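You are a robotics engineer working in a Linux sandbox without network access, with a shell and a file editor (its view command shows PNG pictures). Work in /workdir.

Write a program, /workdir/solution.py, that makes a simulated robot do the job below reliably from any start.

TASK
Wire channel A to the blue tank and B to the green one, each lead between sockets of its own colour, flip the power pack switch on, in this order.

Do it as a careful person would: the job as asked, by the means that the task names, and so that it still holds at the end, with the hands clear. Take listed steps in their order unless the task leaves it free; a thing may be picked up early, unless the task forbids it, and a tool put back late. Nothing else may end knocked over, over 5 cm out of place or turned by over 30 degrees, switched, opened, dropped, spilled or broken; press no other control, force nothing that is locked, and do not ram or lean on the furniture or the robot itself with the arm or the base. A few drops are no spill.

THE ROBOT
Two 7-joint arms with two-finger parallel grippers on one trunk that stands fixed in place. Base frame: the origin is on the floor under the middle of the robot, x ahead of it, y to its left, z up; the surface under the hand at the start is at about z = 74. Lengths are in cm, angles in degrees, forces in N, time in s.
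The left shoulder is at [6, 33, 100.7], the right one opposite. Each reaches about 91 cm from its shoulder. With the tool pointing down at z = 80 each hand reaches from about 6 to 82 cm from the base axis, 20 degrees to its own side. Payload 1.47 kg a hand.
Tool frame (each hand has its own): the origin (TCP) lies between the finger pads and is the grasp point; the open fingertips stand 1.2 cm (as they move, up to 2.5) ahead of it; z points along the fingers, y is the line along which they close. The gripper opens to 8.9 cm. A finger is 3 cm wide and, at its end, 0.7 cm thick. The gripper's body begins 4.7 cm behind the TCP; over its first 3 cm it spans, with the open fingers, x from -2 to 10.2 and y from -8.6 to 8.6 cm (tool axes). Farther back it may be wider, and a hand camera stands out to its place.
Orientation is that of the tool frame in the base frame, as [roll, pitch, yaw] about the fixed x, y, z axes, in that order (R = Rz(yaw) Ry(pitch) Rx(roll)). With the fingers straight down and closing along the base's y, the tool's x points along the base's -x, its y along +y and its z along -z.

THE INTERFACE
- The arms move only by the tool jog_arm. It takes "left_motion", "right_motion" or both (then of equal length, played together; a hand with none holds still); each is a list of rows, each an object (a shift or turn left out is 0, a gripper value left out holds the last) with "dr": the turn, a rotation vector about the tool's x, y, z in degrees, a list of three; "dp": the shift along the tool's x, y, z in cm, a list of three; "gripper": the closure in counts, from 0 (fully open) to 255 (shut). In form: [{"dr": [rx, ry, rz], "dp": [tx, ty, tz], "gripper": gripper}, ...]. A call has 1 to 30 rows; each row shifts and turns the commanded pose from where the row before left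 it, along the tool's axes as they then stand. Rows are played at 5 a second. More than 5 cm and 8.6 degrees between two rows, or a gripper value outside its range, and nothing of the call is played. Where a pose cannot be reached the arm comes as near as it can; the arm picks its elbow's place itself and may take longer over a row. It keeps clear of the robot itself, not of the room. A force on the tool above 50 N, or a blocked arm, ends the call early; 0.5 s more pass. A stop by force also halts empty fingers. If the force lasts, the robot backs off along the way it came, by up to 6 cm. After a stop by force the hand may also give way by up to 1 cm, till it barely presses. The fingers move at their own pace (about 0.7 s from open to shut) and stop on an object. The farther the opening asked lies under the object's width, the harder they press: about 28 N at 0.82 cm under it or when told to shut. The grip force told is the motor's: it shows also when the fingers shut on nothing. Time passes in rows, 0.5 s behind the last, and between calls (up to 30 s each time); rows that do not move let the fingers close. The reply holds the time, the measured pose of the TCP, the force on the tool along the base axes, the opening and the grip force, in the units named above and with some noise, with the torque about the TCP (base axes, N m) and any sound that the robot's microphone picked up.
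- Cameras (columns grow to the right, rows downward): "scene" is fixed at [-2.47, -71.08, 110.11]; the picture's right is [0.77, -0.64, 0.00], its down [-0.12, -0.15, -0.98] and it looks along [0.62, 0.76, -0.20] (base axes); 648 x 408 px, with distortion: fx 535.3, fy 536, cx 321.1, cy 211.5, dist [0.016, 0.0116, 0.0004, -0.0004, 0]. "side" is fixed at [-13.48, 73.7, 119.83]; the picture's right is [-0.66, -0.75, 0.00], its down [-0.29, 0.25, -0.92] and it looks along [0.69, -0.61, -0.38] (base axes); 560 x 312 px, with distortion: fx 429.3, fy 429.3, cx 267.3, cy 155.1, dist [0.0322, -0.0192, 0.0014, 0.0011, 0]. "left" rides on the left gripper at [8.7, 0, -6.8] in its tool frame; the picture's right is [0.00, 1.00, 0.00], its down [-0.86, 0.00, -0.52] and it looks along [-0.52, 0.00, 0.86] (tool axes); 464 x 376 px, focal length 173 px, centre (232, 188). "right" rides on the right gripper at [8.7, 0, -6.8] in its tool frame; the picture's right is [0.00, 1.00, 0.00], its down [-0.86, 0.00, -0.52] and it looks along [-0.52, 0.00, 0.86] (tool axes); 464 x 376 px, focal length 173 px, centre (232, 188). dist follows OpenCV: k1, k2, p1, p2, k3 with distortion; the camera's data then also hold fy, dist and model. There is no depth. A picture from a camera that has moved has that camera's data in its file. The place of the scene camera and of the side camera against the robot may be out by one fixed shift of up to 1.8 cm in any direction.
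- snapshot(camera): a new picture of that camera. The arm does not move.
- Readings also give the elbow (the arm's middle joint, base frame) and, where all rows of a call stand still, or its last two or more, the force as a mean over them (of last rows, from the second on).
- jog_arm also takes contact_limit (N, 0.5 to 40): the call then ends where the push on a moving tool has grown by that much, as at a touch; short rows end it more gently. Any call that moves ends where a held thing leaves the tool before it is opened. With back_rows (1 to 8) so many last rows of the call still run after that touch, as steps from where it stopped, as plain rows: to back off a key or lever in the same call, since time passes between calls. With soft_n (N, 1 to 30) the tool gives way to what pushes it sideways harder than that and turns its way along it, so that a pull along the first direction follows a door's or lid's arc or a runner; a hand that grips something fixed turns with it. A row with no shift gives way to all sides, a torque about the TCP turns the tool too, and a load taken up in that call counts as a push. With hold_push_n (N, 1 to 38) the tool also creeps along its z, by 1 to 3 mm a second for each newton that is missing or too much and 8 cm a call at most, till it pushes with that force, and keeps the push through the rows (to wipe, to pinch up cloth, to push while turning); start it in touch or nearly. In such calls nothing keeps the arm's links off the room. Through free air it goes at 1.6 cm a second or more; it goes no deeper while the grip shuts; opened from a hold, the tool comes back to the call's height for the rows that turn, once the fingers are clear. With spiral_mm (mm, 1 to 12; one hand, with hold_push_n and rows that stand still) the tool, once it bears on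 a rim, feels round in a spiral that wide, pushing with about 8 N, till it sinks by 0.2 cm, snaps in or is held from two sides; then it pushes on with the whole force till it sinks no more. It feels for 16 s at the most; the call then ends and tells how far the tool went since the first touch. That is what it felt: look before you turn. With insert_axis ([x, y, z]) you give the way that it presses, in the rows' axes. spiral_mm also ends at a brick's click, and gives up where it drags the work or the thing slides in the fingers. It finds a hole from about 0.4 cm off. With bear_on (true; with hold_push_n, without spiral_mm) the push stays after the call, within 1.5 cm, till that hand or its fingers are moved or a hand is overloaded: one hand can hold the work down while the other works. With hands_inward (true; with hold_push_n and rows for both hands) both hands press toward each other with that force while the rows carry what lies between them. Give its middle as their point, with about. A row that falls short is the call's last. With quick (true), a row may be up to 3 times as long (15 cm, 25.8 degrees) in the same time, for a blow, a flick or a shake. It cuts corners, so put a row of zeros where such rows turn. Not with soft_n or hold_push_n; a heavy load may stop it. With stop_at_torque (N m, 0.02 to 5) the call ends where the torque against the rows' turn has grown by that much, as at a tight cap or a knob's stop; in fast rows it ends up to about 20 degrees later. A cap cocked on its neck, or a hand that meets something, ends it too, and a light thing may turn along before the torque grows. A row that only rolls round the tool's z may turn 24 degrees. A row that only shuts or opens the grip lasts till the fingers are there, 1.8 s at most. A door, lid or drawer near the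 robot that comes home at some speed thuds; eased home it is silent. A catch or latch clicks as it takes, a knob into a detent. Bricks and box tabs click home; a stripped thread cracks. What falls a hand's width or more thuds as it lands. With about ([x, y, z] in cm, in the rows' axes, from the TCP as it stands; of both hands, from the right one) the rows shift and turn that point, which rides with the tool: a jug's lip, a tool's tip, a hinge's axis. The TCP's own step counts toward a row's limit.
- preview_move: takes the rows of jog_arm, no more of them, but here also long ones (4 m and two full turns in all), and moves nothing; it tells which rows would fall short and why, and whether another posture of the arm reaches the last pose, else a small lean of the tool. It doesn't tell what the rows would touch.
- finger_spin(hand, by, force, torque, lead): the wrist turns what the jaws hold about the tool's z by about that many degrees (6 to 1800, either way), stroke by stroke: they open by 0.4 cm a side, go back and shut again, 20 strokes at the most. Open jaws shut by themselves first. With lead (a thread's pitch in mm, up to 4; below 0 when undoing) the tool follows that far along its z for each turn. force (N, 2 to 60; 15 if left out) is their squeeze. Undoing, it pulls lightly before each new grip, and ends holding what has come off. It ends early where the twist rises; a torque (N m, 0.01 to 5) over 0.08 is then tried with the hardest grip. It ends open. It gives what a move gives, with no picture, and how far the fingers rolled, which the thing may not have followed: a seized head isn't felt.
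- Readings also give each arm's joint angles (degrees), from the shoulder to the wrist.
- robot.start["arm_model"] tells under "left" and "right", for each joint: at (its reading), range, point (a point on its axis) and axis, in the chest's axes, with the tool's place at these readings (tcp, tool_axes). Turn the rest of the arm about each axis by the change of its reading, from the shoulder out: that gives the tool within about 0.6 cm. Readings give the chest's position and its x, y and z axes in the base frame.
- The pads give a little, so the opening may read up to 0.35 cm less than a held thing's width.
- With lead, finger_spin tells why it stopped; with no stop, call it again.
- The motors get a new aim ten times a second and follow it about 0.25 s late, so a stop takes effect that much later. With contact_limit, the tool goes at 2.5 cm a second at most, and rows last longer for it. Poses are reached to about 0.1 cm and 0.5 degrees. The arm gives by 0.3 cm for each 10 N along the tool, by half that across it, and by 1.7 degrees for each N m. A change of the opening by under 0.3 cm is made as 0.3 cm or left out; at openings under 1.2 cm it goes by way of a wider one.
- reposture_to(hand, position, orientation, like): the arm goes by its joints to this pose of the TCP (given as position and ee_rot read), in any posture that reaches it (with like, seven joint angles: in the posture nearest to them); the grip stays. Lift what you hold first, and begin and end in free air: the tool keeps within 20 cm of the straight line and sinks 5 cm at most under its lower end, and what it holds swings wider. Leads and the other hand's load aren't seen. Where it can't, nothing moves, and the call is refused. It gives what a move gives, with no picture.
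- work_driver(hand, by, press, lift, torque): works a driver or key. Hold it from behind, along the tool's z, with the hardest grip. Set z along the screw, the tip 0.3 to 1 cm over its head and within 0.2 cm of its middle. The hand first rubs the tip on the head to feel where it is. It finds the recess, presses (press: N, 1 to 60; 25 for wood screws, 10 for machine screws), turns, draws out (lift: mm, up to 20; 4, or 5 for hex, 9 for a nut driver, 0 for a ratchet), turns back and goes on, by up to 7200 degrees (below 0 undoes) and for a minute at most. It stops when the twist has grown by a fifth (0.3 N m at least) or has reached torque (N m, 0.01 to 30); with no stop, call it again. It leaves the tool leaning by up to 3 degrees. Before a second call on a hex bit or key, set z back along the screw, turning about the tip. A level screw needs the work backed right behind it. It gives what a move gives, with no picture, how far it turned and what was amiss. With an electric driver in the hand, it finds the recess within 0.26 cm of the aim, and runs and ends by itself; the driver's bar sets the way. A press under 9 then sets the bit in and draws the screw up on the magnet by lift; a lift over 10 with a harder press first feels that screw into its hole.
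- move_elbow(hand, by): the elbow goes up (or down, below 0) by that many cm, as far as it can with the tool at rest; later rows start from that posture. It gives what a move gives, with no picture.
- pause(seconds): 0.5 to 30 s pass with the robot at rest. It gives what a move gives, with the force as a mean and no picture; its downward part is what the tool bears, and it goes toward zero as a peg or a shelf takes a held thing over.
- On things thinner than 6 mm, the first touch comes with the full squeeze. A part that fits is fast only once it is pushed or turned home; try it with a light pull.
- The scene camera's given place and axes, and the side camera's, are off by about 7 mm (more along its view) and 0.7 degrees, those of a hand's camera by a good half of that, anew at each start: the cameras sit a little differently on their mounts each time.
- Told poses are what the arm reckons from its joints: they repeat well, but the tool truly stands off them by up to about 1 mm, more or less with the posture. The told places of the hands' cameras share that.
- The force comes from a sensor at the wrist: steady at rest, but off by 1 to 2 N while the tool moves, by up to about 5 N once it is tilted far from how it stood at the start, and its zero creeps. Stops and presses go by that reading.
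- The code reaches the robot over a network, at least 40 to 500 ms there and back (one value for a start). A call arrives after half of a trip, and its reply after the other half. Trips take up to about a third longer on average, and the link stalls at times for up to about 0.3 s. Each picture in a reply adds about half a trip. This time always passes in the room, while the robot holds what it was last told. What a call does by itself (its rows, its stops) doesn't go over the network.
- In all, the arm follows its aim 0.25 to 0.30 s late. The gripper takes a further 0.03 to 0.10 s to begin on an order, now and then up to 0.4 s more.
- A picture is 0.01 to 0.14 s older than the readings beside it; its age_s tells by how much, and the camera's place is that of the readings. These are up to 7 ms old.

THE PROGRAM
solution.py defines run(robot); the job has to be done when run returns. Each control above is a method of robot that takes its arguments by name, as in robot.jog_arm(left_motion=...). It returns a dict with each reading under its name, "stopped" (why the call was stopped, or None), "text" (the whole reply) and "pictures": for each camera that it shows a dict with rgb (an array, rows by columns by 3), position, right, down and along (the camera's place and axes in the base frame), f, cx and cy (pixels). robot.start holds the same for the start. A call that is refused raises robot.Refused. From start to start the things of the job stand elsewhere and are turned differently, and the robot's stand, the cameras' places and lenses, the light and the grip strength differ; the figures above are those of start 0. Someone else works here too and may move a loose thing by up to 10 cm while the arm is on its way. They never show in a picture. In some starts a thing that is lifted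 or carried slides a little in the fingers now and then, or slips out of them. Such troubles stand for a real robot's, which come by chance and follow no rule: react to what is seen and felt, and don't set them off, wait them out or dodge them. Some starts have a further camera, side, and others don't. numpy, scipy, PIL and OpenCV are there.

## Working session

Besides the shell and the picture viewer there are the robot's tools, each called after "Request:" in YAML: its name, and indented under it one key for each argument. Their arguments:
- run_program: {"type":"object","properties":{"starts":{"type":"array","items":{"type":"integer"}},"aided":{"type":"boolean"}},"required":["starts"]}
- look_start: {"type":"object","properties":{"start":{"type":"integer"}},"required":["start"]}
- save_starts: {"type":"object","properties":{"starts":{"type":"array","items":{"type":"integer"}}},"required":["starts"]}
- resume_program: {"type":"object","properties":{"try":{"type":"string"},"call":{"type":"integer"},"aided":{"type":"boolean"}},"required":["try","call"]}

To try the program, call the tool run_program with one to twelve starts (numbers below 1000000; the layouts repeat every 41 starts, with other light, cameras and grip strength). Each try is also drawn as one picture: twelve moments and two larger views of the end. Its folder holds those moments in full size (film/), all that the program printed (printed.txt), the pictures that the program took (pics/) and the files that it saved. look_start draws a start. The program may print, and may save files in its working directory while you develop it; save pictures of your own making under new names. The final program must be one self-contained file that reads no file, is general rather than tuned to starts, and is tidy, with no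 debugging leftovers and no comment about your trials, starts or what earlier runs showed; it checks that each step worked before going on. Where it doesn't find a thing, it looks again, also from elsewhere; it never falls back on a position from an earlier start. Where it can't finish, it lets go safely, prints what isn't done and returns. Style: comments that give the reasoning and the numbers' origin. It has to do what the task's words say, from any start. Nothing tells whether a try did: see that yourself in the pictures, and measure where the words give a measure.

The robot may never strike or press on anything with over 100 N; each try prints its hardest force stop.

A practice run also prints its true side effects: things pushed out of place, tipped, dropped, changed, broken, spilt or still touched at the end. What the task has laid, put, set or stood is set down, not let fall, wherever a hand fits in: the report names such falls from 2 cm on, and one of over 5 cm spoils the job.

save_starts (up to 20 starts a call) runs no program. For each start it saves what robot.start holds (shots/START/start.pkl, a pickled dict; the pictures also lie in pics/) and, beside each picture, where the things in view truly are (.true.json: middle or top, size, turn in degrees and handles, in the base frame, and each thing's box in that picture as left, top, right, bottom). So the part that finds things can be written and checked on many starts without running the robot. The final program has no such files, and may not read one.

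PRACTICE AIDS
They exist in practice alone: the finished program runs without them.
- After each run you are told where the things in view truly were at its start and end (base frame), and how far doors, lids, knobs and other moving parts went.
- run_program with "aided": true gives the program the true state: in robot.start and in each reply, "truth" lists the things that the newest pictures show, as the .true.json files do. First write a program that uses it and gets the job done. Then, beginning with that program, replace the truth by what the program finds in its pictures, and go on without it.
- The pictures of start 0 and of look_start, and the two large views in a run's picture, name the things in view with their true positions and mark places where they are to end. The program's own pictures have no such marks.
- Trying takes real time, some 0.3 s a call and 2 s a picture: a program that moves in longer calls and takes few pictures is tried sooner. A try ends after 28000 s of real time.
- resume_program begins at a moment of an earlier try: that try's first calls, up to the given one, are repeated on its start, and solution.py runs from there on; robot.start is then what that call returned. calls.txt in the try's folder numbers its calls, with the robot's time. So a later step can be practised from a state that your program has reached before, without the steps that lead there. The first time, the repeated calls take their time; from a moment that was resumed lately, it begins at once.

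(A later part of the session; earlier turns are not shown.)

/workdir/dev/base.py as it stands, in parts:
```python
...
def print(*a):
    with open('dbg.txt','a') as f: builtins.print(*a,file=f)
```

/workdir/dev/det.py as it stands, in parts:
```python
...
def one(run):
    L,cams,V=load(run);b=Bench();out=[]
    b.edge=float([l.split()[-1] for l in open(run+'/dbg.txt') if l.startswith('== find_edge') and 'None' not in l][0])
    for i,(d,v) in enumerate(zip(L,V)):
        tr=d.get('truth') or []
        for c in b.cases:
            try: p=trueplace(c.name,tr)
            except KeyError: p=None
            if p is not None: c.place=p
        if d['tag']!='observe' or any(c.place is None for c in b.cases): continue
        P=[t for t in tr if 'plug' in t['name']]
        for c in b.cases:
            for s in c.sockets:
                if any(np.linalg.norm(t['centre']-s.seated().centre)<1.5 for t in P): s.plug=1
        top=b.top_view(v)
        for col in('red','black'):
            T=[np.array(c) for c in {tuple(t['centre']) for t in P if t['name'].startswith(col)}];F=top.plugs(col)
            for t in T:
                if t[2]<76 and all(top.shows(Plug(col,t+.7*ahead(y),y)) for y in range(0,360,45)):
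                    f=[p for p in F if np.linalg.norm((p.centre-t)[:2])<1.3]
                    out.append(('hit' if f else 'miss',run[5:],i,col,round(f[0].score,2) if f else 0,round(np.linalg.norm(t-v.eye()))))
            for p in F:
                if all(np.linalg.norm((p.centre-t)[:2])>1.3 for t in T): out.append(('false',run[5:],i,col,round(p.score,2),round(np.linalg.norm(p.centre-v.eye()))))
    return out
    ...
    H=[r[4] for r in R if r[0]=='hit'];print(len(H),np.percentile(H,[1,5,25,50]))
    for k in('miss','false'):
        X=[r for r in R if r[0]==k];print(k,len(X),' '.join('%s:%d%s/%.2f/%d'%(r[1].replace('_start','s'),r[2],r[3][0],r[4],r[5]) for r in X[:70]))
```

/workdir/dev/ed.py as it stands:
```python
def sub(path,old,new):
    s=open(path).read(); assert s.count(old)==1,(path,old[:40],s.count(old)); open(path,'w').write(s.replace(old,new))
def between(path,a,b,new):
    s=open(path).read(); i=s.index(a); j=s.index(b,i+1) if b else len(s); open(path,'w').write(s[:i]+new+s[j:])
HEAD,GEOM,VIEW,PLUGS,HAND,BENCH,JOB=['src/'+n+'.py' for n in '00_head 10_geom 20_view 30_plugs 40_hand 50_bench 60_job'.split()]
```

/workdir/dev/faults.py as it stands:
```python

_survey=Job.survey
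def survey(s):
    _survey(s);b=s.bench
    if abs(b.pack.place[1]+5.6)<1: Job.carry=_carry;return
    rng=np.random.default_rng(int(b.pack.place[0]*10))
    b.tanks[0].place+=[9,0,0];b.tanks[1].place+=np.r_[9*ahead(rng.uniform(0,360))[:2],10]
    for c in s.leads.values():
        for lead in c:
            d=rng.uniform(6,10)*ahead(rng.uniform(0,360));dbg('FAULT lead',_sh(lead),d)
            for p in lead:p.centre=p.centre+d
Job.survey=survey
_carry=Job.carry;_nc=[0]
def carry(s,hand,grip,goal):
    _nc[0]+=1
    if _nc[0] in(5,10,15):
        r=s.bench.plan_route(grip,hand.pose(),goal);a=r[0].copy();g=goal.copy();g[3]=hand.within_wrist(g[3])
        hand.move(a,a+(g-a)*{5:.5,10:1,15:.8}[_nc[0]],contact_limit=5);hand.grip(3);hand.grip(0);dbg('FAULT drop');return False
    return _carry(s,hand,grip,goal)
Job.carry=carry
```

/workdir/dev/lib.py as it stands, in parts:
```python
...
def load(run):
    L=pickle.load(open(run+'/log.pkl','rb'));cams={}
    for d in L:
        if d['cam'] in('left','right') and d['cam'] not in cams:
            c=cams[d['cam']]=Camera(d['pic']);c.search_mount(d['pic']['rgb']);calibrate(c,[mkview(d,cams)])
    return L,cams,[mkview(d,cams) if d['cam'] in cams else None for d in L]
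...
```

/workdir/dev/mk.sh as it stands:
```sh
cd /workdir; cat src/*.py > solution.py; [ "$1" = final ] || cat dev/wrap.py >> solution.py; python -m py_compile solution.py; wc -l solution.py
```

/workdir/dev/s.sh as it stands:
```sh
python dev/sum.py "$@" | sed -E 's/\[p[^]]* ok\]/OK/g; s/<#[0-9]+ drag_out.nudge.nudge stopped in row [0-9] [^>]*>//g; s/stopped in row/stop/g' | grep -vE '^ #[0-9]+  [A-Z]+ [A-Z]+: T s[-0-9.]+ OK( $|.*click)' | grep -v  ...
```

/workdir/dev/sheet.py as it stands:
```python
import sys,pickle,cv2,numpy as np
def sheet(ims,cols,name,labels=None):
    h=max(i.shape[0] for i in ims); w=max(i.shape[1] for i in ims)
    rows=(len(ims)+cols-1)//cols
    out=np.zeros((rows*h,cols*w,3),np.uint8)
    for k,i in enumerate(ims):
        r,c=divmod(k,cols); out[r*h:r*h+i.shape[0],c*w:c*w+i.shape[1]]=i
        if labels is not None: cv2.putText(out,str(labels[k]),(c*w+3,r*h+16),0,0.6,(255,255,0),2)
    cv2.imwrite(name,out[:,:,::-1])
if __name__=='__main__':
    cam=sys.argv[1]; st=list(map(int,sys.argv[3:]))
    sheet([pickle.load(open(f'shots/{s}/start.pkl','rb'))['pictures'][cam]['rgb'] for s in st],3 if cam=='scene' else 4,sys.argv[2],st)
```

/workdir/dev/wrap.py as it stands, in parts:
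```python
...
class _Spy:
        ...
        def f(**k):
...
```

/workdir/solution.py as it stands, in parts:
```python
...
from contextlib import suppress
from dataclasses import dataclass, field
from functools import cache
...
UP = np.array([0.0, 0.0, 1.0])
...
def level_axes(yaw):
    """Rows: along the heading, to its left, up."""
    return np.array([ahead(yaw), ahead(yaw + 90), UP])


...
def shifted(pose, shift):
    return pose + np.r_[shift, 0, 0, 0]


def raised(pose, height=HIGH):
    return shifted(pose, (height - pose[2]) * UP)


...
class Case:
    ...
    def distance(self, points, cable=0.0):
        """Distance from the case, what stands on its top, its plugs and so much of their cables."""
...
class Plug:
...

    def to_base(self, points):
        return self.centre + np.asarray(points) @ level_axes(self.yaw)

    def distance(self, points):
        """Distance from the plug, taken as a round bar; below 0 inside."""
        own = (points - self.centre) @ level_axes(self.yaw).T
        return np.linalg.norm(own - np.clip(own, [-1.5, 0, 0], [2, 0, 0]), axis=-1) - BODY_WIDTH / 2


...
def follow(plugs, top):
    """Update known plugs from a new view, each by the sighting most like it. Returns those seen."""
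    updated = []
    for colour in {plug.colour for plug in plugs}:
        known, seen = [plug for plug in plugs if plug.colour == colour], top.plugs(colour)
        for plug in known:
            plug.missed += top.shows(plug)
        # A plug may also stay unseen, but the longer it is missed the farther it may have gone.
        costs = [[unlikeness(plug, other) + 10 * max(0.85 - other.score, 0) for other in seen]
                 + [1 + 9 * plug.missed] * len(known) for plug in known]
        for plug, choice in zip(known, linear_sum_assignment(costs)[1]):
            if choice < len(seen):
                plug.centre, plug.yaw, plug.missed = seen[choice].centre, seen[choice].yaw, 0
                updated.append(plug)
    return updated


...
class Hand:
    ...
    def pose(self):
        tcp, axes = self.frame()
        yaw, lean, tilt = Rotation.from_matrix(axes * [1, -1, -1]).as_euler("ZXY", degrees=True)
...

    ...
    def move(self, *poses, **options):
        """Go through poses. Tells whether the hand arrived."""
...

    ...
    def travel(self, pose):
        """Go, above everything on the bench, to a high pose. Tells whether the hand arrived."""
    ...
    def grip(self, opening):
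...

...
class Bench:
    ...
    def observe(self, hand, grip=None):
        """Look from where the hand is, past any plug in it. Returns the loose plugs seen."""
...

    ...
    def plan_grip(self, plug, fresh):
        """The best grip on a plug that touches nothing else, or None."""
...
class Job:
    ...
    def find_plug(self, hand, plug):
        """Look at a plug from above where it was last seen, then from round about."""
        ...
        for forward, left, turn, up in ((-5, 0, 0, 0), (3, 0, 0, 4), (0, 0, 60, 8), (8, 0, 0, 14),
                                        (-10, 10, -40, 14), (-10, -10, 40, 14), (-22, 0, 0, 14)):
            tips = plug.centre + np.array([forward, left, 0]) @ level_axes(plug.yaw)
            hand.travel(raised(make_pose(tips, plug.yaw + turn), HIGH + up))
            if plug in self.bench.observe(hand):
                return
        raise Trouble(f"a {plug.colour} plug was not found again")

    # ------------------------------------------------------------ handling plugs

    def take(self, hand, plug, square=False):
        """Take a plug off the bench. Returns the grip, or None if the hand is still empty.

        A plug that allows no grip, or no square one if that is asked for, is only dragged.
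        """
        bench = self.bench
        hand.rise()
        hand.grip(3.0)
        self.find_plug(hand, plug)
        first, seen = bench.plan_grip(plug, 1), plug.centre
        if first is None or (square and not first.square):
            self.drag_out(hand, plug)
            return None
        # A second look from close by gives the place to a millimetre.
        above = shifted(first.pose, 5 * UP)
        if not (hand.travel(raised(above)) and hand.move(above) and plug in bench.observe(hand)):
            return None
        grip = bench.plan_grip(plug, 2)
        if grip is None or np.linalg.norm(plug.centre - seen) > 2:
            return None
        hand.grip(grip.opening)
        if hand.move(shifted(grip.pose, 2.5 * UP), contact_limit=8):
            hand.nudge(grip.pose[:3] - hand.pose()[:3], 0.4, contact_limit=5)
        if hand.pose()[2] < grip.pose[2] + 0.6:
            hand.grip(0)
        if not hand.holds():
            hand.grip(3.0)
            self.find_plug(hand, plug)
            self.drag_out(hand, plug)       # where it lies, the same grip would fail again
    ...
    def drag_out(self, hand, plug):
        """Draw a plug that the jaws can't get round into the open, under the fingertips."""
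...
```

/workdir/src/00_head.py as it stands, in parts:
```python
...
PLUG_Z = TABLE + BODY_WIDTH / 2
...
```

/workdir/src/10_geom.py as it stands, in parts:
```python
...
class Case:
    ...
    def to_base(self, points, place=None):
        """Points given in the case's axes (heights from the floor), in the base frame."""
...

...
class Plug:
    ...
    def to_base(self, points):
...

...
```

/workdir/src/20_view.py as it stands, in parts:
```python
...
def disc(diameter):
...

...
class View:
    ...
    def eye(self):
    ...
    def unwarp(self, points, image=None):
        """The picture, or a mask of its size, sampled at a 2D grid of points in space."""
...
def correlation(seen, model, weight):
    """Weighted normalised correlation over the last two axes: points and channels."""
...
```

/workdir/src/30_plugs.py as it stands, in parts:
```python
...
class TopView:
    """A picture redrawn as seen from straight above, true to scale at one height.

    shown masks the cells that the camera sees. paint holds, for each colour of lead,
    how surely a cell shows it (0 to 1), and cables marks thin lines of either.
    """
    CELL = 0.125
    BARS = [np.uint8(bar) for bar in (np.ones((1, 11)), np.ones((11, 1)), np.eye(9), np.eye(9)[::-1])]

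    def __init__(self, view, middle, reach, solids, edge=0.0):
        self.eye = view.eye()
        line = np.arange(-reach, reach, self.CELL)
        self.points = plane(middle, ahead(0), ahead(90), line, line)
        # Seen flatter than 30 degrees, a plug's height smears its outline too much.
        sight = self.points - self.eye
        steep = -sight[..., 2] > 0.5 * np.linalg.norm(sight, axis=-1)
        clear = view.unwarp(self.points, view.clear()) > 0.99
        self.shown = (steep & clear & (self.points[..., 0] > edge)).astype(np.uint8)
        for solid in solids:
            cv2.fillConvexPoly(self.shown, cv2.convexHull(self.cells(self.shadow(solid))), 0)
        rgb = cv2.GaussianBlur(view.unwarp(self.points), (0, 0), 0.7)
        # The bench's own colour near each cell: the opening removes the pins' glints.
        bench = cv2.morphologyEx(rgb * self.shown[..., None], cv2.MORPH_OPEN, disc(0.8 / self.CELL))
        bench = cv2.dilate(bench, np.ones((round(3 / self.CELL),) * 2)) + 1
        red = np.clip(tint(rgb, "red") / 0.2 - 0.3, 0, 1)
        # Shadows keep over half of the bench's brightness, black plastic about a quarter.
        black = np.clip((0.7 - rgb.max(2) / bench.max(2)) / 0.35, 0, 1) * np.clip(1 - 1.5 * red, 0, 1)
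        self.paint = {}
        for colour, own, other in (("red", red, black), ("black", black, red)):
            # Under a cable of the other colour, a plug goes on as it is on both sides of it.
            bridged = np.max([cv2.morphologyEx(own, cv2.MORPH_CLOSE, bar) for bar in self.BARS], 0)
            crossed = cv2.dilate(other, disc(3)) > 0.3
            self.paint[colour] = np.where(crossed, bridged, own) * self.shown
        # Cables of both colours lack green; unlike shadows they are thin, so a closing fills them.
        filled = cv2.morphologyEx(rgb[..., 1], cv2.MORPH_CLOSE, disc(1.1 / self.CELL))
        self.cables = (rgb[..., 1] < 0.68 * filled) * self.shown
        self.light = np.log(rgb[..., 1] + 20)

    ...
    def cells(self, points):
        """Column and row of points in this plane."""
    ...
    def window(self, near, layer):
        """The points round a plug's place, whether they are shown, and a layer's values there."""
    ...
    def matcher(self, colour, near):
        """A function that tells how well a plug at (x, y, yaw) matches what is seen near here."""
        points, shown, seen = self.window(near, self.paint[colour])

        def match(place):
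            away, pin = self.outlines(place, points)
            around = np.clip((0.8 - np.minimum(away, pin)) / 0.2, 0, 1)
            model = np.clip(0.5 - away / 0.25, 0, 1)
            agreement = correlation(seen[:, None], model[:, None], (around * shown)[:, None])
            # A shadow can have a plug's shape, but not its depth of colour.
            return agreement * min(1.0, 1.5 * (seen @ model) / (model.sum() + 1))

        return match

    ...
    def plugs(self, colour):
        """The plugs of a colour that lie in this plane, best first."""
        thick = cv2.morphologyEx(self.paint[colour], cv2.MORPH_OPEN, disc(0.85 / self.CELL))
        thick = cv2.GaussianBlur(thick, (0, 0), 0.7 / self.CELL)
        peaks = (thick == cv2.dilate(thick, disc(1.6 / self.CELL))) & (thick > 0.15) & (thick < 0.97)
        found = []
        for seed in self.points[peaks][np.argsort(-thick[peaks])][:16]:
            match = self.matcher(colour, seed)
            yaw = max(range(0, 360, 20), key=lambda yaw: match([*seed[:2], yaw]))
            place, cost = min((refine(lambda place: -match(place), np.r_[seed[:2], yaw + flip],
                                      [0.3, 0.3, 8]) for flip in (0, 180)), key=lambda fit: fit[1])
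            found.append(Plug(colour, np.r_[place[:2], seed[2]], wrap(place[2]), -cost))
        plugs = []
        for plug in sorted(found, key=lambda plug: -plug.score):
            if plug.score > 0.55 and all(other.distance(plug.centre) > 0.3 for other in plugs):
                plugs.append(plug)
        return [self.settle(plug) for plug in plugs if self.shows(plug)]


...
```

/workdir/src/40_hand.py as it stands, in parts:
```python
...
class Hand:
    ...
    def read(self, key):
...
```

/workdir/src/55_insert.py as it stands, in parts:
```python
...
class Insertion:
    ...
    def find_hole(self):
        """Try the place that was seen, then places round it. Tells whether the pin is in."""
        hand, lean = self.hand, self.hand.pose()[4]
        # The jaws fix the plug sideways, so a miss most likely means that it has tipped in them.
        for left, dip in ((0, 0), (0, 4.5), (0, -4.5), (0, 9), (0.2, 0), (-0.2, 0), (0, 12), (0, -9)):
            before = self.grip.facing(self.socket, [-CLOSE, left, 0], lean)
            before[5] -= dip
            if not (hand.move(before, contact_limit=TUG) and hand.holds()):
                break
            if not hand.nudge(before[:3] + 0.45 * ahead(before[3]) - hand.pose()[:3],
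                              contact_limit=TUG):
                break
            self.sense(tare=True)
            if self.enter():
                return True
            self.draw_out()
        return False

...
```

```bash
cd /workdir && cat > /tmp/t.py <<'EOF'
exec(open('/workdir/dev/lib.py').read())
run='runs/028_start86';L,cams,V=load(run);ims=[];lab=[]
for i in (16,17,18,19):
    v=V[i];tr=L[i]['truth'];P=[t for t in tr if 'plug' in t['name'] and t['centre'][2]<76]
    t=min(P,key=lambda t:np.linalg.norm(t['centre'][:2]-v.eye()[:2]));c=np.r_[t['centre'][:2],PLUG_Z]
    top=TopView(v,c,9,[]);im=cv2.resize(v.unwarp(top.points).astype(np.uint8),None,fx=2.5,fy=2.5)
    for col in('red','black'):
        for p in top.plugs(col):
            print(i,col,p.centre,round(p.yaw),round(p.score,2))
            a,b=(top.cells(p.to_base([[-1.5,0,0],[3.2,0,0]]))*2.5).astype(int);cv2.arrowedLine(im,tuple(map(int,a)),tuple(map(int,b)),(0,255,0),1)
    print([(t['name'],t['centre']) for t in P if np.linalg.norm(t['centre']-c)<9])
    ims.append(im);lab.append(str(i))
sheet(ims,4,'view/a.png',lab)
EOF
python /tmp/t.py
```

```text
16 red [37.99 24.81 74.6 ] -105 0.94
16 red [33.18 26.15 74.6 ] -106 0.94
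[('red plug', [33.0, 25.8, 74.6]), ('red plug', [37.8, 24.4, 74.6])]
17 red [38.57 25.81 74.6 ] 58 0.66
[('red plug', [40.6, 24.7, 74.7]), ('red plug', [37.8, 24.4, 74.6])]
18 red [39.75 26.43 74.6 ] 118 0.71
18 black [39.51 26.62 74.6 ] 73 0.77
[('red plug', [40.6, 24.7, 74.7]), ('red plug', [37.8, 24.4, 74.6])]
19 red [39.32 27.6  74.6 ] -92 0.75
19 red [38.06 24.78 74.6 ] -108 0.74
[('red plug', [40.6, 24.7, 74.7]), ('red plug', [37.8, 24.4, 74.6])]
```

View /workdir/view/a.png

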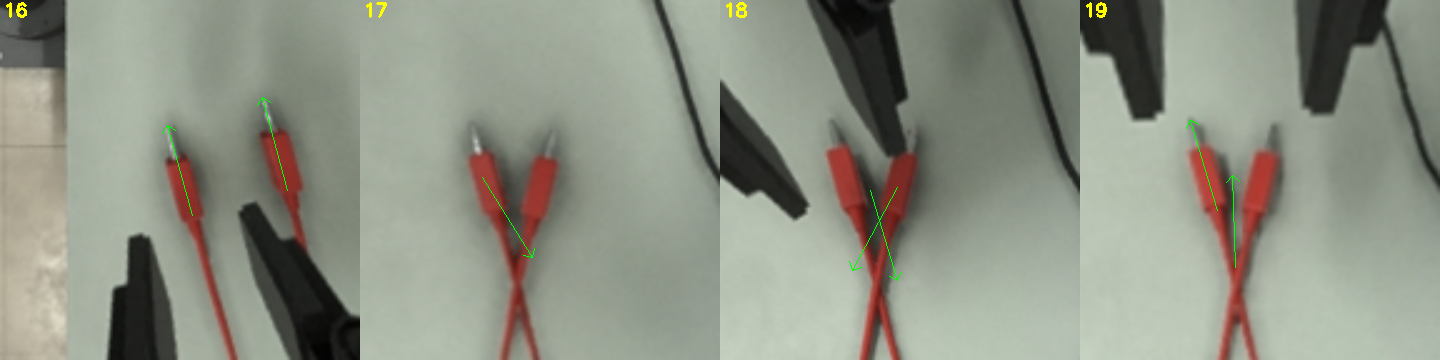

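```bash
cd /workdir && cat > /tmp/t.py <<'EOF'
exec(open('/workdir/dev/lib.py').read())
run='runs/028_start86';L,cams,V=load(run);ims=[];lab=[]
for i in (17,18,19):
    v=V[i];c=np.array([39,26,PLUG_Z])
    top=TopView(v,c,6,[]);rgb=v.unwarp(top.points)
    im=np.hstack([rgb]+[np.repeat(255-255*top.paint[k][...,None],3,2) for k in('red','black')]).astype(np.uint8)
    ims.append(cv2.resize(im,None,fx=1.7,fy=1.7));lab.append(str(i))
    print(rgb[52,30:66:2].round().astype(int).T)
sheet(ims,3,'view/a.png',lab)
EOF
python /tmp/t.py
```

```text
[[149 143 136 128 129 136 135 125  85  62  60  68 106 137 143 135 126 108]
 [157 150 142 132 121  96  52  39  35  55  63  64  61  48  50  55  83 104]
 [143 137 128 119 110  88  45  32  30  49  58  58  54  41  42  48  74  94]]
[[164 159 154 147 142 149 151 128  79  46  48  57  95 121 112  97  94  85]
 [172 167 161 154 144 113  54  38  31  42  51  56  45  36  30  29  55  85]
 [157 153 148 141 134 103  47  31  26  38  46  50  40  32  25  24  49  76]]
[[175 171 164 160 154 171 171 165 100  69 107 125 147 179 159 114 110 109]
 [183 180 172 166 152 132  74  60  38  60 110 118  86  67  53  45  86 109]
 [168 165 158 153 140 122  65  52  32  55 101 108  77  59  45  39  78 100]]
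```

View /workdir/view/a.png

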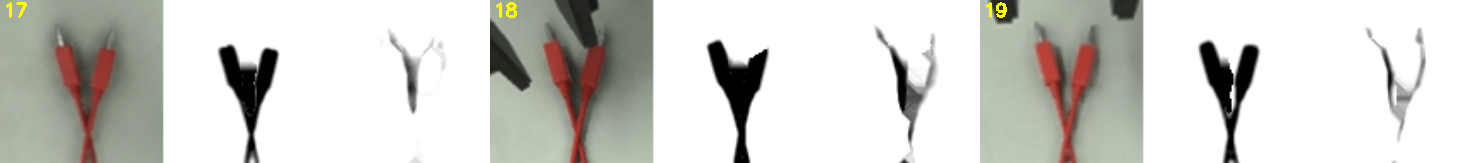

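```bash
cd /workdir && sed -i 's/Pool(4)/Pool(2)/' dev/det.py && python - <<'EOF'
exec(open('dev/ed.py').read())
sub('dev/det.py',"round(np.linalg.norm(t-v.eye()))))\n            for p","round(np.linalg.norm(t-v.eye())),np.linalg.norm((f[0].to_base([.35,0,0])-t)[:2]) if f else 0))\n            for p")
sub('dev/det.py',"    for k in('miss'","    E=[r for r in R if r[0]=='hit' and r[5]<24];print('err',np.percentile([r[6] for r in E],[50,90,99]),['%s:%d%s/%.2f'%(r[1].replace('_start','s'),r[2],r[3][0],r[6]) for r in E if r[6]>.6][:30])\n    for k in('miss'")
EOF
time python dev/det.py 028 024_start[0138] 025_start1[169]
```

```text
751 [0.69 0.77 0.88 0.91]
err [0.17 0.32 0.86] ['024s0:37b/0.80', '024s0:38b/1.00', '024s0:39b/0.62', '024s0:41b/1.29', '024s1:41r/0.63', '025s19:35b/0.87', '025s19:36b/0.86', '028s86:37b/0.61', '028s96:44b/1.21']
miss 28 024s0:37r/0.00/17 024s0:38b/0.00/17 024s0:39b/0.00/17 024s0:40b/0.00/18 024s0:41b/0.00/17 024s3:14r/0.00/23 024s3:36b/0.00/18 024s8:37r/0.00/15 028s83:6b/0.00/26 028s83:47b/0.00/28 028s86:17r/0.00/24 028s86:17r/0.00/24 028s86:19r/0.00/25 028s86:23r/0.00/24 028s86:24r/0.00/17 028s86:25r/0.00/24 028s86:26r/0.00/17 028s86:27r/0.00/24 028s86:27r/0.00/24 028s86:28r/0.00/17 028s86:29r/0.00/24 028s86:30r/0.00/17 028s86:47b/0.00/17 028s96:48b/0.00/16 028s96:50b/0.00/16 028s96:52b/0.00/16 028s96:54b/0.00/16 028s96:56b/0.00/16
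false 40 024s0:37r/0.93/18 024s0:37b/0.59/17 024s0:38b/0.67/17 024s0:43b/0.71/19 024s3:14r/0.89/23 024s3:14r/0.59/25 024s3:15r/0.59/20 024s3:16r/0.67/16 024s3:34b/0.61/21 024s3:36b/0.83/19 024s3:50r/0.58/25 024s8:37r/0.92/16 024s8:37b/0.65/18 024s8:38r/0.69/17 024s8:38b/0.66/20 024s8:40b/0.68/23 024s8:40b/0.62/20 024s8:40b/0.57/25 024s8:47b/0.68/18 025s11:50b/0.74/18 025s11:50b/0.73/23 025s19:42b/0.55/17 028s83:6b/0.65/26 028s83:9b/0.79/17 028s83:14b/0.59/27 028s83:15b/0.79/27 028s83:19b/0.61/29 028s83:20b/0.58/27 028s83:21r/0.62/24 028s83:22r/0.68/24 028s83:47b/0.66/27 028s86:17r/0.66/24 028s86:18r/0.70/17 028s86:18r/0.63/16 028s86:18b/0.78/17 028s86:22r/0.69/19 028s86:26r/0.65/18 028s86:28r/0.64/18 028s86:30r/0.64/18 028s86:47b/0.70/17
real	3m10.189s
user	5m47.708s
sys	0m3.638s
```

```bash
cd /workdir && cat > /tmp/e.py <<'EOF'
exec(open('dev/ed.py').read())
sub(PLUGS,'''    shown masks the cells that the camera sees. paint holds, for each colour of lead,
    how surely a cell shows it (0 to 1), and cables marks thin lines of either.
''','''    shown masks the cells that the camera sees, and cables marks thin lines. paint holds two
    layers for each colour of lead, from 0 to 1: where it shows, and where it may also be.
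''')
sub(PLUGS,'''            # Under a cable of the other colour, a plug goes on as it is on both sides of it.
''','''            # Under a cable of the other colour, a plug may go on as it is on both sides of it.
''')
sub(PLUGS,'''            crossed = cv2.dilate(other, disc(3)) > 0.3
            self.paint[colour] = np.where(crossed, bridged, own) * self.shown
''','''            bridged = np.where(cv2.dilate(other, disc(3)) > 0.3, bridged, own)
            self.paint[colour] = np.dstack([own, bridged]) * self.shown[..., None]
''')
sub(PLUGS,"points, shown, seen = self.window(near, self.paint[colour])","points, shown, paint = self.window(near, self.paint[colour])")
sub(PLUGS,'''            agreement = correlation(''','''            seen = (1 - model) * paint[:, 0] + model * paint[:, 1]
            agreement = correlation(''')
sub(PLUGS,'''        found = []
        for seed in self.points[peaks][np.argsort(-thick[peaks])][:16]:
            match''','''        seeds = self.points[peaks.nonzero()[:2]][np.argsort(-thick[peaks])]
        repeated = np.triu(cdist(seeds, seeds) < 0.4, 1).any(0)
        found = []
        for seed in seeds[~repeated][:20]:
            match''')
EOF
python /tmp/e.py && time python dev/det.py 028 024_start[0138] 025_start1[169]
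```

```text
763 [0.7  0.77 0.88 0.91]
err [0.17 0.32 0.86] ['024s0:37b/0.80', '024s0:38b/1.00', '024s0:39b/0.62', '024s0:41b/1.29', '024s1:39b/1.43', '024s1:41r/0.61', '025s19:35b/0.87', '025s19:36b/0.86', '028s86:37b/0.61']
miss 16 024s0:37r/0.00/17 024s0:38b/0.00/17 024s0:39b/0.00/17 024s0:40b/0.00/18 024s0:41b/0.00/17 024s3:14r/0.00/23 024s3:36b/0.00/18 024s8:37r/0.00/15 028s83:6b/0.00/26 028s83:47b/0.00/28 028s86:47b/0.00/17 028s96:48b/0.00/16 028s96:50b/0.00/16 028s96:52b/0.00/16 028s96:54b/0.00/16 028s96:56b/0.00/16
false 36 024s0:37r/0.93/18 024s0:37b/0.59/17 024s0:38b/0.67/17 024s0:43b/0.72/19 024s3:14r/0.90/23 024s3:14r/0.59/25 024s3:15r/0.59/20 024s3:16r/0.67/16 024s3:34b/0.68/22 024s3:36b/0.83/19 024s3:36b/0.67/21 024s3:47b/0.55/27 024s3:50r/0.62/25 024s8:37r/0.92/16 024s8:37b/0.66/18 024s8:38r/0.69/17 024s8:38b/0.73/20 024s8:40b/0.71/23 024s8:40b/0.64/20 024s8:40b/0.62/25 024s8:47b/0.69/18 025s11:50b/0.74/18 025s11:50b/0.73/23 025s19:34b/0.65/22 025s19:42b/0.55/17 028s83:6b/0.65/26 028s83:9b/0.79/17 028s83:14b/0.59/27 028s83:19b/0.61/29 028s83:20b/0.59/27 028s83:21r/0.63/24 028s83:22r/0.68/24 028s83:47b/0.75/27 028s86:18r/0.64/16 028s86:18b/0.80/17 028s86:47b/0.70/17
real	3m19.348s
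user	5m47.555s
sys	0m3.713s
```

```bash
cd /workdir && cat > dev/show.py <<'EOF'
exec(open('/workdir/dev/lib.py').read())
ims=[];lab=[]
for spec in sys.argv[1:]:
    r,ii=spec.split(':');L,cams,V=load('runs/'+r.replace('s','_start'))
    for i in map(int,ii.split(',')):
        v=V[i];tr=L[i].get('truth') or [];c=np.r_[(v.eye()[:2]*2+v.tcp[:2])/3,PLUG_Z]
        top=TopView(v,c,11,[]);im=cv2.resize(v.unwarp(top.points).astype(np.uint8),None,fx=2,fy=2)
        for col in('red','black'):
            for p in top.plugs(col):
                a,b=(top.cells(p.to_base([[-1.5,0,0],[3.2,0,0]]))*2).astype(int);cv2.arrowedLine(im,tuple(map(int,a)),tuple(map(int,b)),(0,255,0),1);cv2.putText(im,'%.2f'%p.score,tuple(map(int,b)),0,.35,(0,0,255))
        for t in tr:
            if 'plug' in t['name'] and t['centre'][2]<76: cv2.circle(im,tuple(map(int,2*top.cells(np.array(t['centre'])))),2,(255,255,0),-1)
        ims.append(im);lab.append(r+':'+str(i))
sheet(ims,4,'view/a.png',lab)
EOF
python dev/show.py 024s0:38,39,41 024s3:14,36 028s86:47 028s96:48 028s83:47
```

```text
(no output)
```

View /workdir/view/a.png

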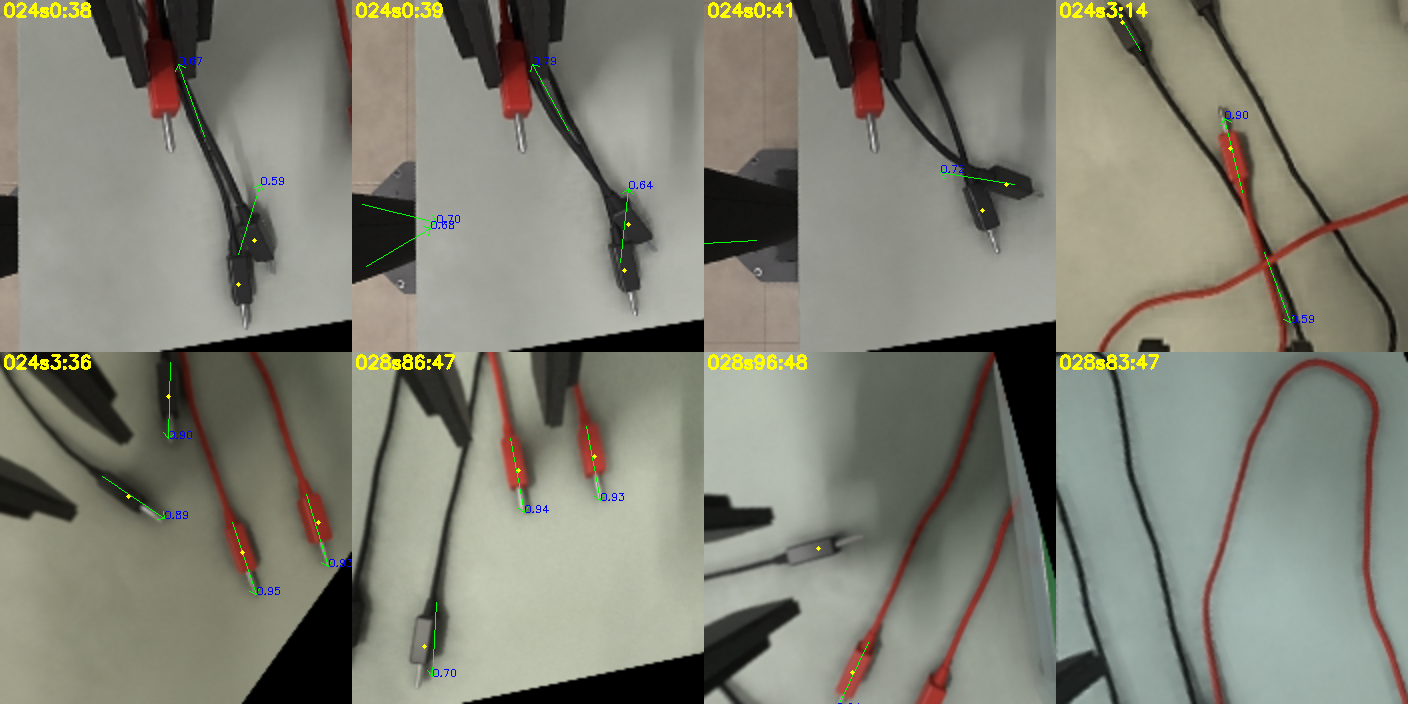

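```bash
cd /workdir && cat > /tmp/e.py <<'EOF'
exec(open('dev/ed.py').read())
sub(PLUGS,'''                plug.centre, plug.yaw, plug.missed = seen[choice].centre, seen[choice].yaw, 0
''','''                plug.adopt(seen[choice])
''')
sub(GEOM,'''    def to_base(self, points):
        return self.centre + np.asarray(points) @ level_axes(self.yaw)
''','''    def adopt(self, seen):
        self.centre, self.yaw, self.score, self.missed = seen.centre, seen.yaw, seen.score, 0

    def to_base(self, points):
        return self.centre + np.asarray(points) @ level_axes(self.yaw)
''')
sub(HEAD,"from dataclasses import dataclass, field","from dataclasses import dataclass, field, replace")
sub(JOB,'''    # ------------------------------------------------------------ handling plugs
''','''    def confirm(self, hand, plug, pose):
        """Look again from just over a grip, to a millimetre. Tells whether the plug is there."""
        first, above = replace(plug), shifted(pose, 5 * UP)
        if not (hand.travel(raised(above)) and hand.move(above)):
            return False
        seen = plug in self.bench.observe(hand)
        # From here a lid may hide the plug, or its top mirror a lamp: then a good first look stands.
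        if first.score > max(seen * plug.score + 0.12, 0.75):
            plug.adopt(first)
            return True
        return seen and np.linalg.norm(plug.centre - first.centre) < 2

    # ------------------------------------------------------------ handling plugs
''')
between(JOB,'''        first, seen = bench.plan_grip(plug, 1), plug.centre''','''        hand.grip(grip.opening)''','''        grip = bench.plan_grip(plug, 1)
        if grip is None or (square and not grip.square):
            self.drag_out(hand, plug)
            return None
        if not (self.confirm(hand, plug, grip.pose) and (grip := bench.plan_grip(plug, 2))):
            return None
''')
sub(JOB,'''            hand.grip(3.0)
            self.find_plug(hand, plug)
            self.drag_out(hand, plug)       # where it lies, the same grip would fail again
            return None
''','''            hand.grip(3.0)
            self.find_plug(hand, plug)
            if plug.distance(grip.pose[:3]) < 1.5:      # lying there, it would be missed again
                self.drag_out(hand, plug)
            return None
''')
sub('src/55_insert.py',"((0, 0), (0, 4.5), (0, -4.5), (0, 9), (0.2, 0), (-0.2, 0), (0, 12), (0, -9))","((0, 0), (0, 4.5), (0, -4.5), (0, 9), (0, -9), (0.2, 0), (-0.2, 0), (0, 12))")
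EOF
python /tmp/e.py && sh dev/mk.sh && cat dev/faults.py >> solution.py
```

```text
1557 solution.py
```

Request:
run_program:
  starts: [86,96,94,89]
  aided: true

```text
start 86: the program ran to its end; ended at 729 s after 332 calls; force stops 0; side effects: none; picture: runs/029_start86/film.png
truly, at the start (base frame, cm): red lead middle [39.6, 40.2, 74.2]; red plug middle [33.0, 25.8, 74.6], turned 76.0 degrees; red plug middle [37.8, 24.4, 74.6], turned 78.0 degrees; black lead middle [48.7, 25.1, 74.2]; black plug middle [40.1, 11.8, 74.6], turned 70.0 degrees; black plug middle [44.7, 9.8, 74.6], turned 64.0 degrees; black lead middle [37.1, -13.6, 74.3]; black plug middle [31.8, 1.4, 74.6], turned 83.0 degrees; black plug middle [36.7, 2.3, 74.6], turned 133.0 degrees; red lead middle [42.1, -24.5, 74.3]; red plug middle [42.5, -8.7, 74.6], turned -102.0 degrees; red plug middle [47.3, -9.5, 74.6], turned 72.0 degrees; power pack switch middle [59.1, 5.1, 83.4], turned to -12.0 degrees (shut -12.0, open 12.0); blue blotting tank middle [64.1, 31.5, 79.3], turned -90.0 degrees; power pack middle [65.6, 6.8, 78.6], turned -75.0 degrees
truly, at the end (base frame, cm): red lead middle [42.7, 16.4, 76.1]; red plug middle [56.9, 25.5, 78.8], turned 165.0 degrees; red plug middle [55.0, 7.0, 78.8], turned 35.0 degrees; black lead middle [50.3, 28.0, 76.0]; black plug middle [56.9, 37.5, 78.8], turned 96.0 degrees; black plug middle [54.0, 11.1, 78.8], turned 135.0 degrees; black lead middle [39.4, -15.8, 74.4]; black plug middle [32.3, -1.8, 74.6], turned 163.0 degrees; black plug middle [37.1, 0.0, 74.6], turned 132.0 degrees; red lead middle [44.9, -25.6, 75.2]; red plug middle [62.2, -27.9, 78.8], turned -22.0 degrees; red plug middle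 [47.9, -9.6, 74.6], turned 80.0 degrees; power pack switch middle [59.1, 5.1, 83.4], turned to -12.0 degrees (shut -12.0, open 12.0); blue blotting tank middle [64.1, 31.5, 79.3], turned -90.0 degrees
truly, parts that move: power pack switch turns from -12 (shut) to 12 (open) degrees: -12 at the start, -12 to -12 on the way, -12 at the end
Done: finding the things
Done: wiring channel A to the blue tank
Stopped: a black plug was not found again. Not done: wiring channel B to the green tank, switching the power pack on

start 96: the program ran to its end; ended at 1649 s after 804 calls; force stops 0; side effects: none; picture: runs/029_start96/film.png
truly, at the start (base frame, cm): red lead middle [46.5, 20.0, 74.2]; red plug middle [43.3, 4.4, 74.6], turned 89.0 degrees; red plug middle [48.3, 4.2, 74.6], turned 91.0 degrees; black lead middle [55.6, 25.5, 74.2]; black plug middle [52.5, 9.9, 74.6], turned 91.0 degrees; black plug middle [57.5, 9.7, 74.6], turned 87.0 degrees; black lead middle [47.2, -21.3, 74.2]; black plug middle [38.7, -7.9, 74.6], turned 120.0 degrees; black plug middle [43.3, -5.9, 74.6], turned 107.0 degrees; red lead middle [60.0, -25.0, 74.2]; red plug middle [51.1, -11.9, 74.6], turned 120.0 degrees; red plug middle [55.6, -9.8, 74.6], turned 113.0 degrees; power pack switch middle [67.2, 5.4, 83.4], turned to -12.0 degrees (shut -12.0, open 12.0)
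truly, at the end (base frame, cm): red lead middle [47.5, 15.3, 76.1]; red plug middle [57.0, 25.3, 78.8], turned 125.0 degrees; red plug middle [64.0, 8.6, 78.8], turned 159.0 degrees; black lead middle [56.3, 31.8, 75.9]; black plug middle [59.3, 37.1, 78.8], turned 92.0 degrees; black plug middle [64.4, 12.8, 78.8], turned 147.0 degrees; black lead middle [48.2, -2.8, 76.0]; black plug middle [60.8, -12.0, 78.8], turned 38.0 degrees; black plug middle [63.4, 2.8, 78.8], turned 29.0 degrees; red lead middle [52.1, -24.7, 75.9]; red plug middle [46.0, -8.5, 74.7], turned -29.0 degrees; red plug middle [56.2, -23.1, 78.8], turned -113.0 degrees; power pack switch middle [67.2, 5.4, 83.4], turned to -12.0 degrees (shut -12.0, open 12.0); blue blotting tank middle [65.3, 29.8, 79.3], turned -101.0 degrees; green blotting tank middle [65.2, -20.3, 79.3], turned -112.0 degrees
truly, parts that move: power pack switch turns from -12 (shut) to 12 (open) degrees: -12 at the start, -12 to -12 on the way, -12 at the end
Done: finding the things
Done: wiring channel A to the blue tank
Stopped: the red plug would not go home at B. Not done: wiring channel B to the green tank, switching the power pack on

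start 94: the program ran to its end; ended at 777 s after 395 calls; force stops 0; side effects: none; picture: runs/029_start94/film.png
truly, at the start (base frame, cm): red lead middle [43.4, 10.6, 74.2]; red plug middle [36.8, -3.9, 74.6], turned 76.0 degrees; red plug middle [41.6, -5.2, 74.6], turned 78.0 degrees; black lead middle [53.5, 16.2, 74.2]; black plug middle [47.2, 1.7, 74.6], turned 79.0 degrees; black plug middle [52.0, 0.4, 74.6], turned 73.0 degrees; black lead middle [34.2, -41.3, 74.1]; black plug middle [39.2, -26.3, 74.6], turned -14.0 degrees; black plug middle [43.6, -28.6, 74.6], turned -11.0 degrees; red lead middle [54.6, -33.3, 74.2]; red plug middle [52.7, -17.6, 74.6], turned 93.0 degrees; red plug middle [57.7, -17.8, 74.6], turned 87.0 degrees; power pack switch middle [64.1, -9.8, 83.4], turned to -12.0 degrees (shut -12.0, open 12.0); blue blotting tank middle [63.8, 16.9, 79.3], turned -77.0 degrees
truly, at the end (base frame, cm): red lead middle [45.5, -0.5, 76.1]; red plug middle [58.2, 9.4, 78.8], turned 148.0 degrees; red plug middle [60.3, -7.2, 78.8], turned 155.0 degrees; black lead middle [54.0, 15.6, 75.6]; black plug middle [55.4, 21.1, 78.8], turned 129.0 degrees; black plug middle [59.9, -3.1, 78.8], turned 109.0 degrees; black lead middle [51.5, -25.2, 76.1]; black plug middle [60.9, -13.0, 78.8], turned 26.0 degrees; black plug middle [69.9, -28.0, 78.8], turned 45.0 degrees; red lead middle [54.5, -31.8, 76.1]; red plug middle [70.8, -39.9, 78.8], turned -49.0 degrees; red plug middle [61.3, -17.2, 78.8], turned 70.0 degrees; power pack switch middle [64.2, -9.8, 83.4], turned to 12.0 degrees (shut -12.0, open 12.0); blue blotting tank middle [63.9, 16.9, 79.3], turned -77.0 degrees
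truly, parts that move: power pack switch turns from -12 (shut) to 12 (open) degrees: -12 at the start, -12 to 12 on the way, 12 at the end
Done: finding the things
Done: wiring channel A to the blue tank
Done: wiring channel B to the green tank
Done: switching the power pack on

start 89: the program ran to its end; ended at 547 s after 338 calls; force stops 0; side effects: none; picture: runs/029_start89/film.png
truly, at the start (base frame, cm): red lead middle [39.9, 13.8, 74.2]; red plug middle [32.3, -0.2, 74.6], turned 72.0 degrees; red plug middle [37.0, -1.8, 74.6], turned 74.0 degrees; black lead middle [49.8, 11.2, 74.2]; black plug middle [46.7, -4.4, 74.6], turned 91.0 degrees; black plug middle [51.7, -4.6, 74.6], turned 85.0 degrees; black lead middle [36.2, -34.2, 74.2]; black plug middle [33.0, -18.4, 74.6], turned 117.0 degrees; black plug middle [38.3, -18.9, 74.6], turned 93.0 degrees; red lead middle [45.0, -29.6, 74.2]; red plug middle [42.7, -14.2, 74.6], turned 103.0 degrees; red plug middle [47.7, -13.8, 74.6], turned 87.0 degrees; power pack switch middle [58.8, -5.7, 83.4], turned to -12.0 degrees (shut -12.0, open 12.0); blue blotting tank middle [57.7, 20.2, 79.3], turned -85.0 degrees
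truly, at the end (base frame, cm): red lead middle [39.5, 3.4, 76.1]; red plug middle [51.1, 13.6, 78.8], turned 119.0 degrees; red plug middle [55.3, -2.9, 78.8], turned 138.0 degrees; black lead middle [47.5, 19.2, 75.7]; black plug middle [49.9, 25.5, 78.8], turned 110.0 degrees; black plug middle [55.2, 1.3, 78.8], turned 121.0 degrees; black lead middle [45.0, -18.9, 76.2]; black plug middle [60.1, -22.5, 78.8], turned 64.0 degrees; black plug middle [55.4, -8.7, 78.8], turned 12.0 degrees; red lead middle [42.1, -21.9, 76.1]; red plug middle [54.8, -33.3, 78.8], turned 46.0 degrees; red plug middle [55.5, -12.9, 78.8], turned 23.0 degrees; power pack switch middle [59.0, -5.7, 83.4], turned to 12.0 degrees (shut -12.0, open 12.0); green blotting tank middle [64.0, -31.0, 79.3], turned -116.0 degrees; blue blotting tank middle [57.7, 20.2, 79.3], turned -85.0 degrees
truly, parts that move: power pack switch turns from -12 (shut) to 12 (open) degrees: -12 at the start, -12 to 12 on the way, 12 at the end
Done: finding the things
Done: wiring channel A to the blue tank
Done: wiring channel B to the green tank
Done: switching the power pack on
```

```bash
cd /workdir && sh dev/s.sh 029_start86 029_start96; grep FAULT runs/029_start86/dbg.txt; tail -60 runs/029_start86/dbg.txt | grep -E "==|>>" | cut -c1-250
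```

```text
029_start86 t 729/1022 
 #11  BLUE BLACK: T <#23 carry/carry stop 18 (lef> set_down#23 find_case_again#29 T s0.02 OK 
 #68  BLUE RED: T set_down#83 drag_out#88  take- T s0.06 OK 
 #206  GREEN RED: T <#218 aim/carry stop 12 (rig> set_down#220 T <#235 carry/carry stop 3 (righ> set_down#235 <#238 set_down stop 1 (righ> find_case_again#239 t(l-0,t20,z74.7) set_down#254 T set_down#275 T s-0.10 OK 
 #312  GREEN BLACK:
   Stopped: a black plug was not found again. Not done: wiring channel B to the green tank, switching the power pack on
029_start96 t 1648/2477 
 #11  BLUE BLACK: T <#23 carry/carry stop 8 (left> set_down#23 find_case_again#27 REPOSTURE#32 T s0.08 OK 
 #100  A BLACK: T set_down#115 T s0.08 OK 
 #152  T set_down#163 T set_down#180 A RED: T set_down#201 drag_out#206  take- take- T s0.12 OK 
 #265  GREEN RED: T align- set_down#281 find_case_again#288 t(l0,t0,z74.2) set_down#303 t(l0,t10,z74.3) set_down#320 <#322 carry/carry stop 4 (righ> t(l0,t10,z74.4) set_down#336 t(l-0,t10,z74.4) set_down#353 t(l0,t10,z74.3) set_down#370 t(l-0,t10,z74.3) set_down#387 <#389 carry/carry stop 4 (righ> t(l0,t10,z74.5) set_down#403 t(l-0,t10,z74.4) set_down#420 T s-0.16 OK 
 #461  T set_down#472 <#474 carry/carry stop 5 (righ> GREEN BLACK: T s-0.08 OK 
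 #547  B RED: T <#560 carry/carry stop 3 (righ> set_down#560 find_case_again#564 T <#581 carry/carry stop 6 (righ> set_down#581 find_case_again#585 T <#602 carry/carry stop 3 (righ> set_down#602 <#605 set_down stop 2 (righ> find_case_again#606 T <#623 carry/carry stop 5 (righ> set_down#623 <#626 set_down stop 2 (righ> find_case_again#627 T <#644 carry/carry stop 6 (righ> set_down#644 find_case_again#648 T <#665 carry/carry stop 6 (righ> set_down#665 <#668 set_down stop 2 (righ> find_case_again#669 T <#686 carry/car
   Stopped: the red plug would not go home at B. Not done: wiring channel B to the green tank, switching the power pack on
FAULT lead [<black [44.95 10.2 ] -114> <black [40.44 12.19] -114>] [4.12 8.29 0.  ]
FAULT lead [<black [32.18  1.03] 100> <black [37.12  1.85] 99>] [-6.63 -0.92  0.  ]
FAULT lead [<red [38.07 24.88] -105> <red [33.39 26.18] -105>] [-1.47  8.14  0.  ]
FAULT lead [<red [ 47.06 -10.14] 78> <red [42.27 -9.23] 79>] [7.97 2.31 0.  ]
FAULT drop
FAULT drop
FAULT drop
== align [<green red [ 63.09 -21.89   0.63]>] -> True
== slide_in_hand [<grip [ 53.25 -29.16  74.41 -11.03   0.39  10.1 ] 3.0 True [0.21 0.   2.34]>] -> -0.10
>> run []
== run  -> True
== is_seated [<green red [ 63.09 -21.89   0.63]>] -> True
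== fill  -> None
== plan_order [[[<black [25.55  0.12] 100> <green black [ 63.09 -21.89   0.63]>] [<black [32.45 -1.85] 96> <B black [56.86  4.55 14.87]>] [<red [ 47.07 -11.86] 60> <B red [56.86  4.55 14.87]>]]] -> [[<black [25.55  0.12] 100> <green black [ 63.09 -21
>> make_way [[[<black [25.55  0.12] 100> <green black [ 63.09 -21.89   0.63]>] [<red [ 47.07 -11.86] 60> <B red [56.86  4.55 14.87]>] [<black [32.45 -1.85] 96> <B black [56.86  4.55 14.87]>]]]
== make_way  -> None
>> fill [<black [25.55  0.12] 100> <green black [ 63.09 -21.89   0.63]>]
>> take [<black [25.55  0.12] 100>]
== observe [] -> [<red [ 47.76 -10.02] 74> <black [32.31 -2.27] 105>]
== observe [] -> [<red [ 47.65 -10.01] 76> <black [37.01 -0.62] 105>]
== observe [] -> [<red [47.77 -9.93] 76> <black [32.3  -2.16] 105>]
== observe [] -> [<red [ 47.81 -10.07] 78>]
== observe [] -> [<red [ 47.69 -10.13] 75> <black [32.31 -2.31] 105>]
== observe [] -> [<red [47.73 -9.98] 75> <black [32.33 -2.35] 105>]
== observe [] -> [<red [ 47.71 -10.1 ] 73> <black [32.37 -2.31] 104>]
```

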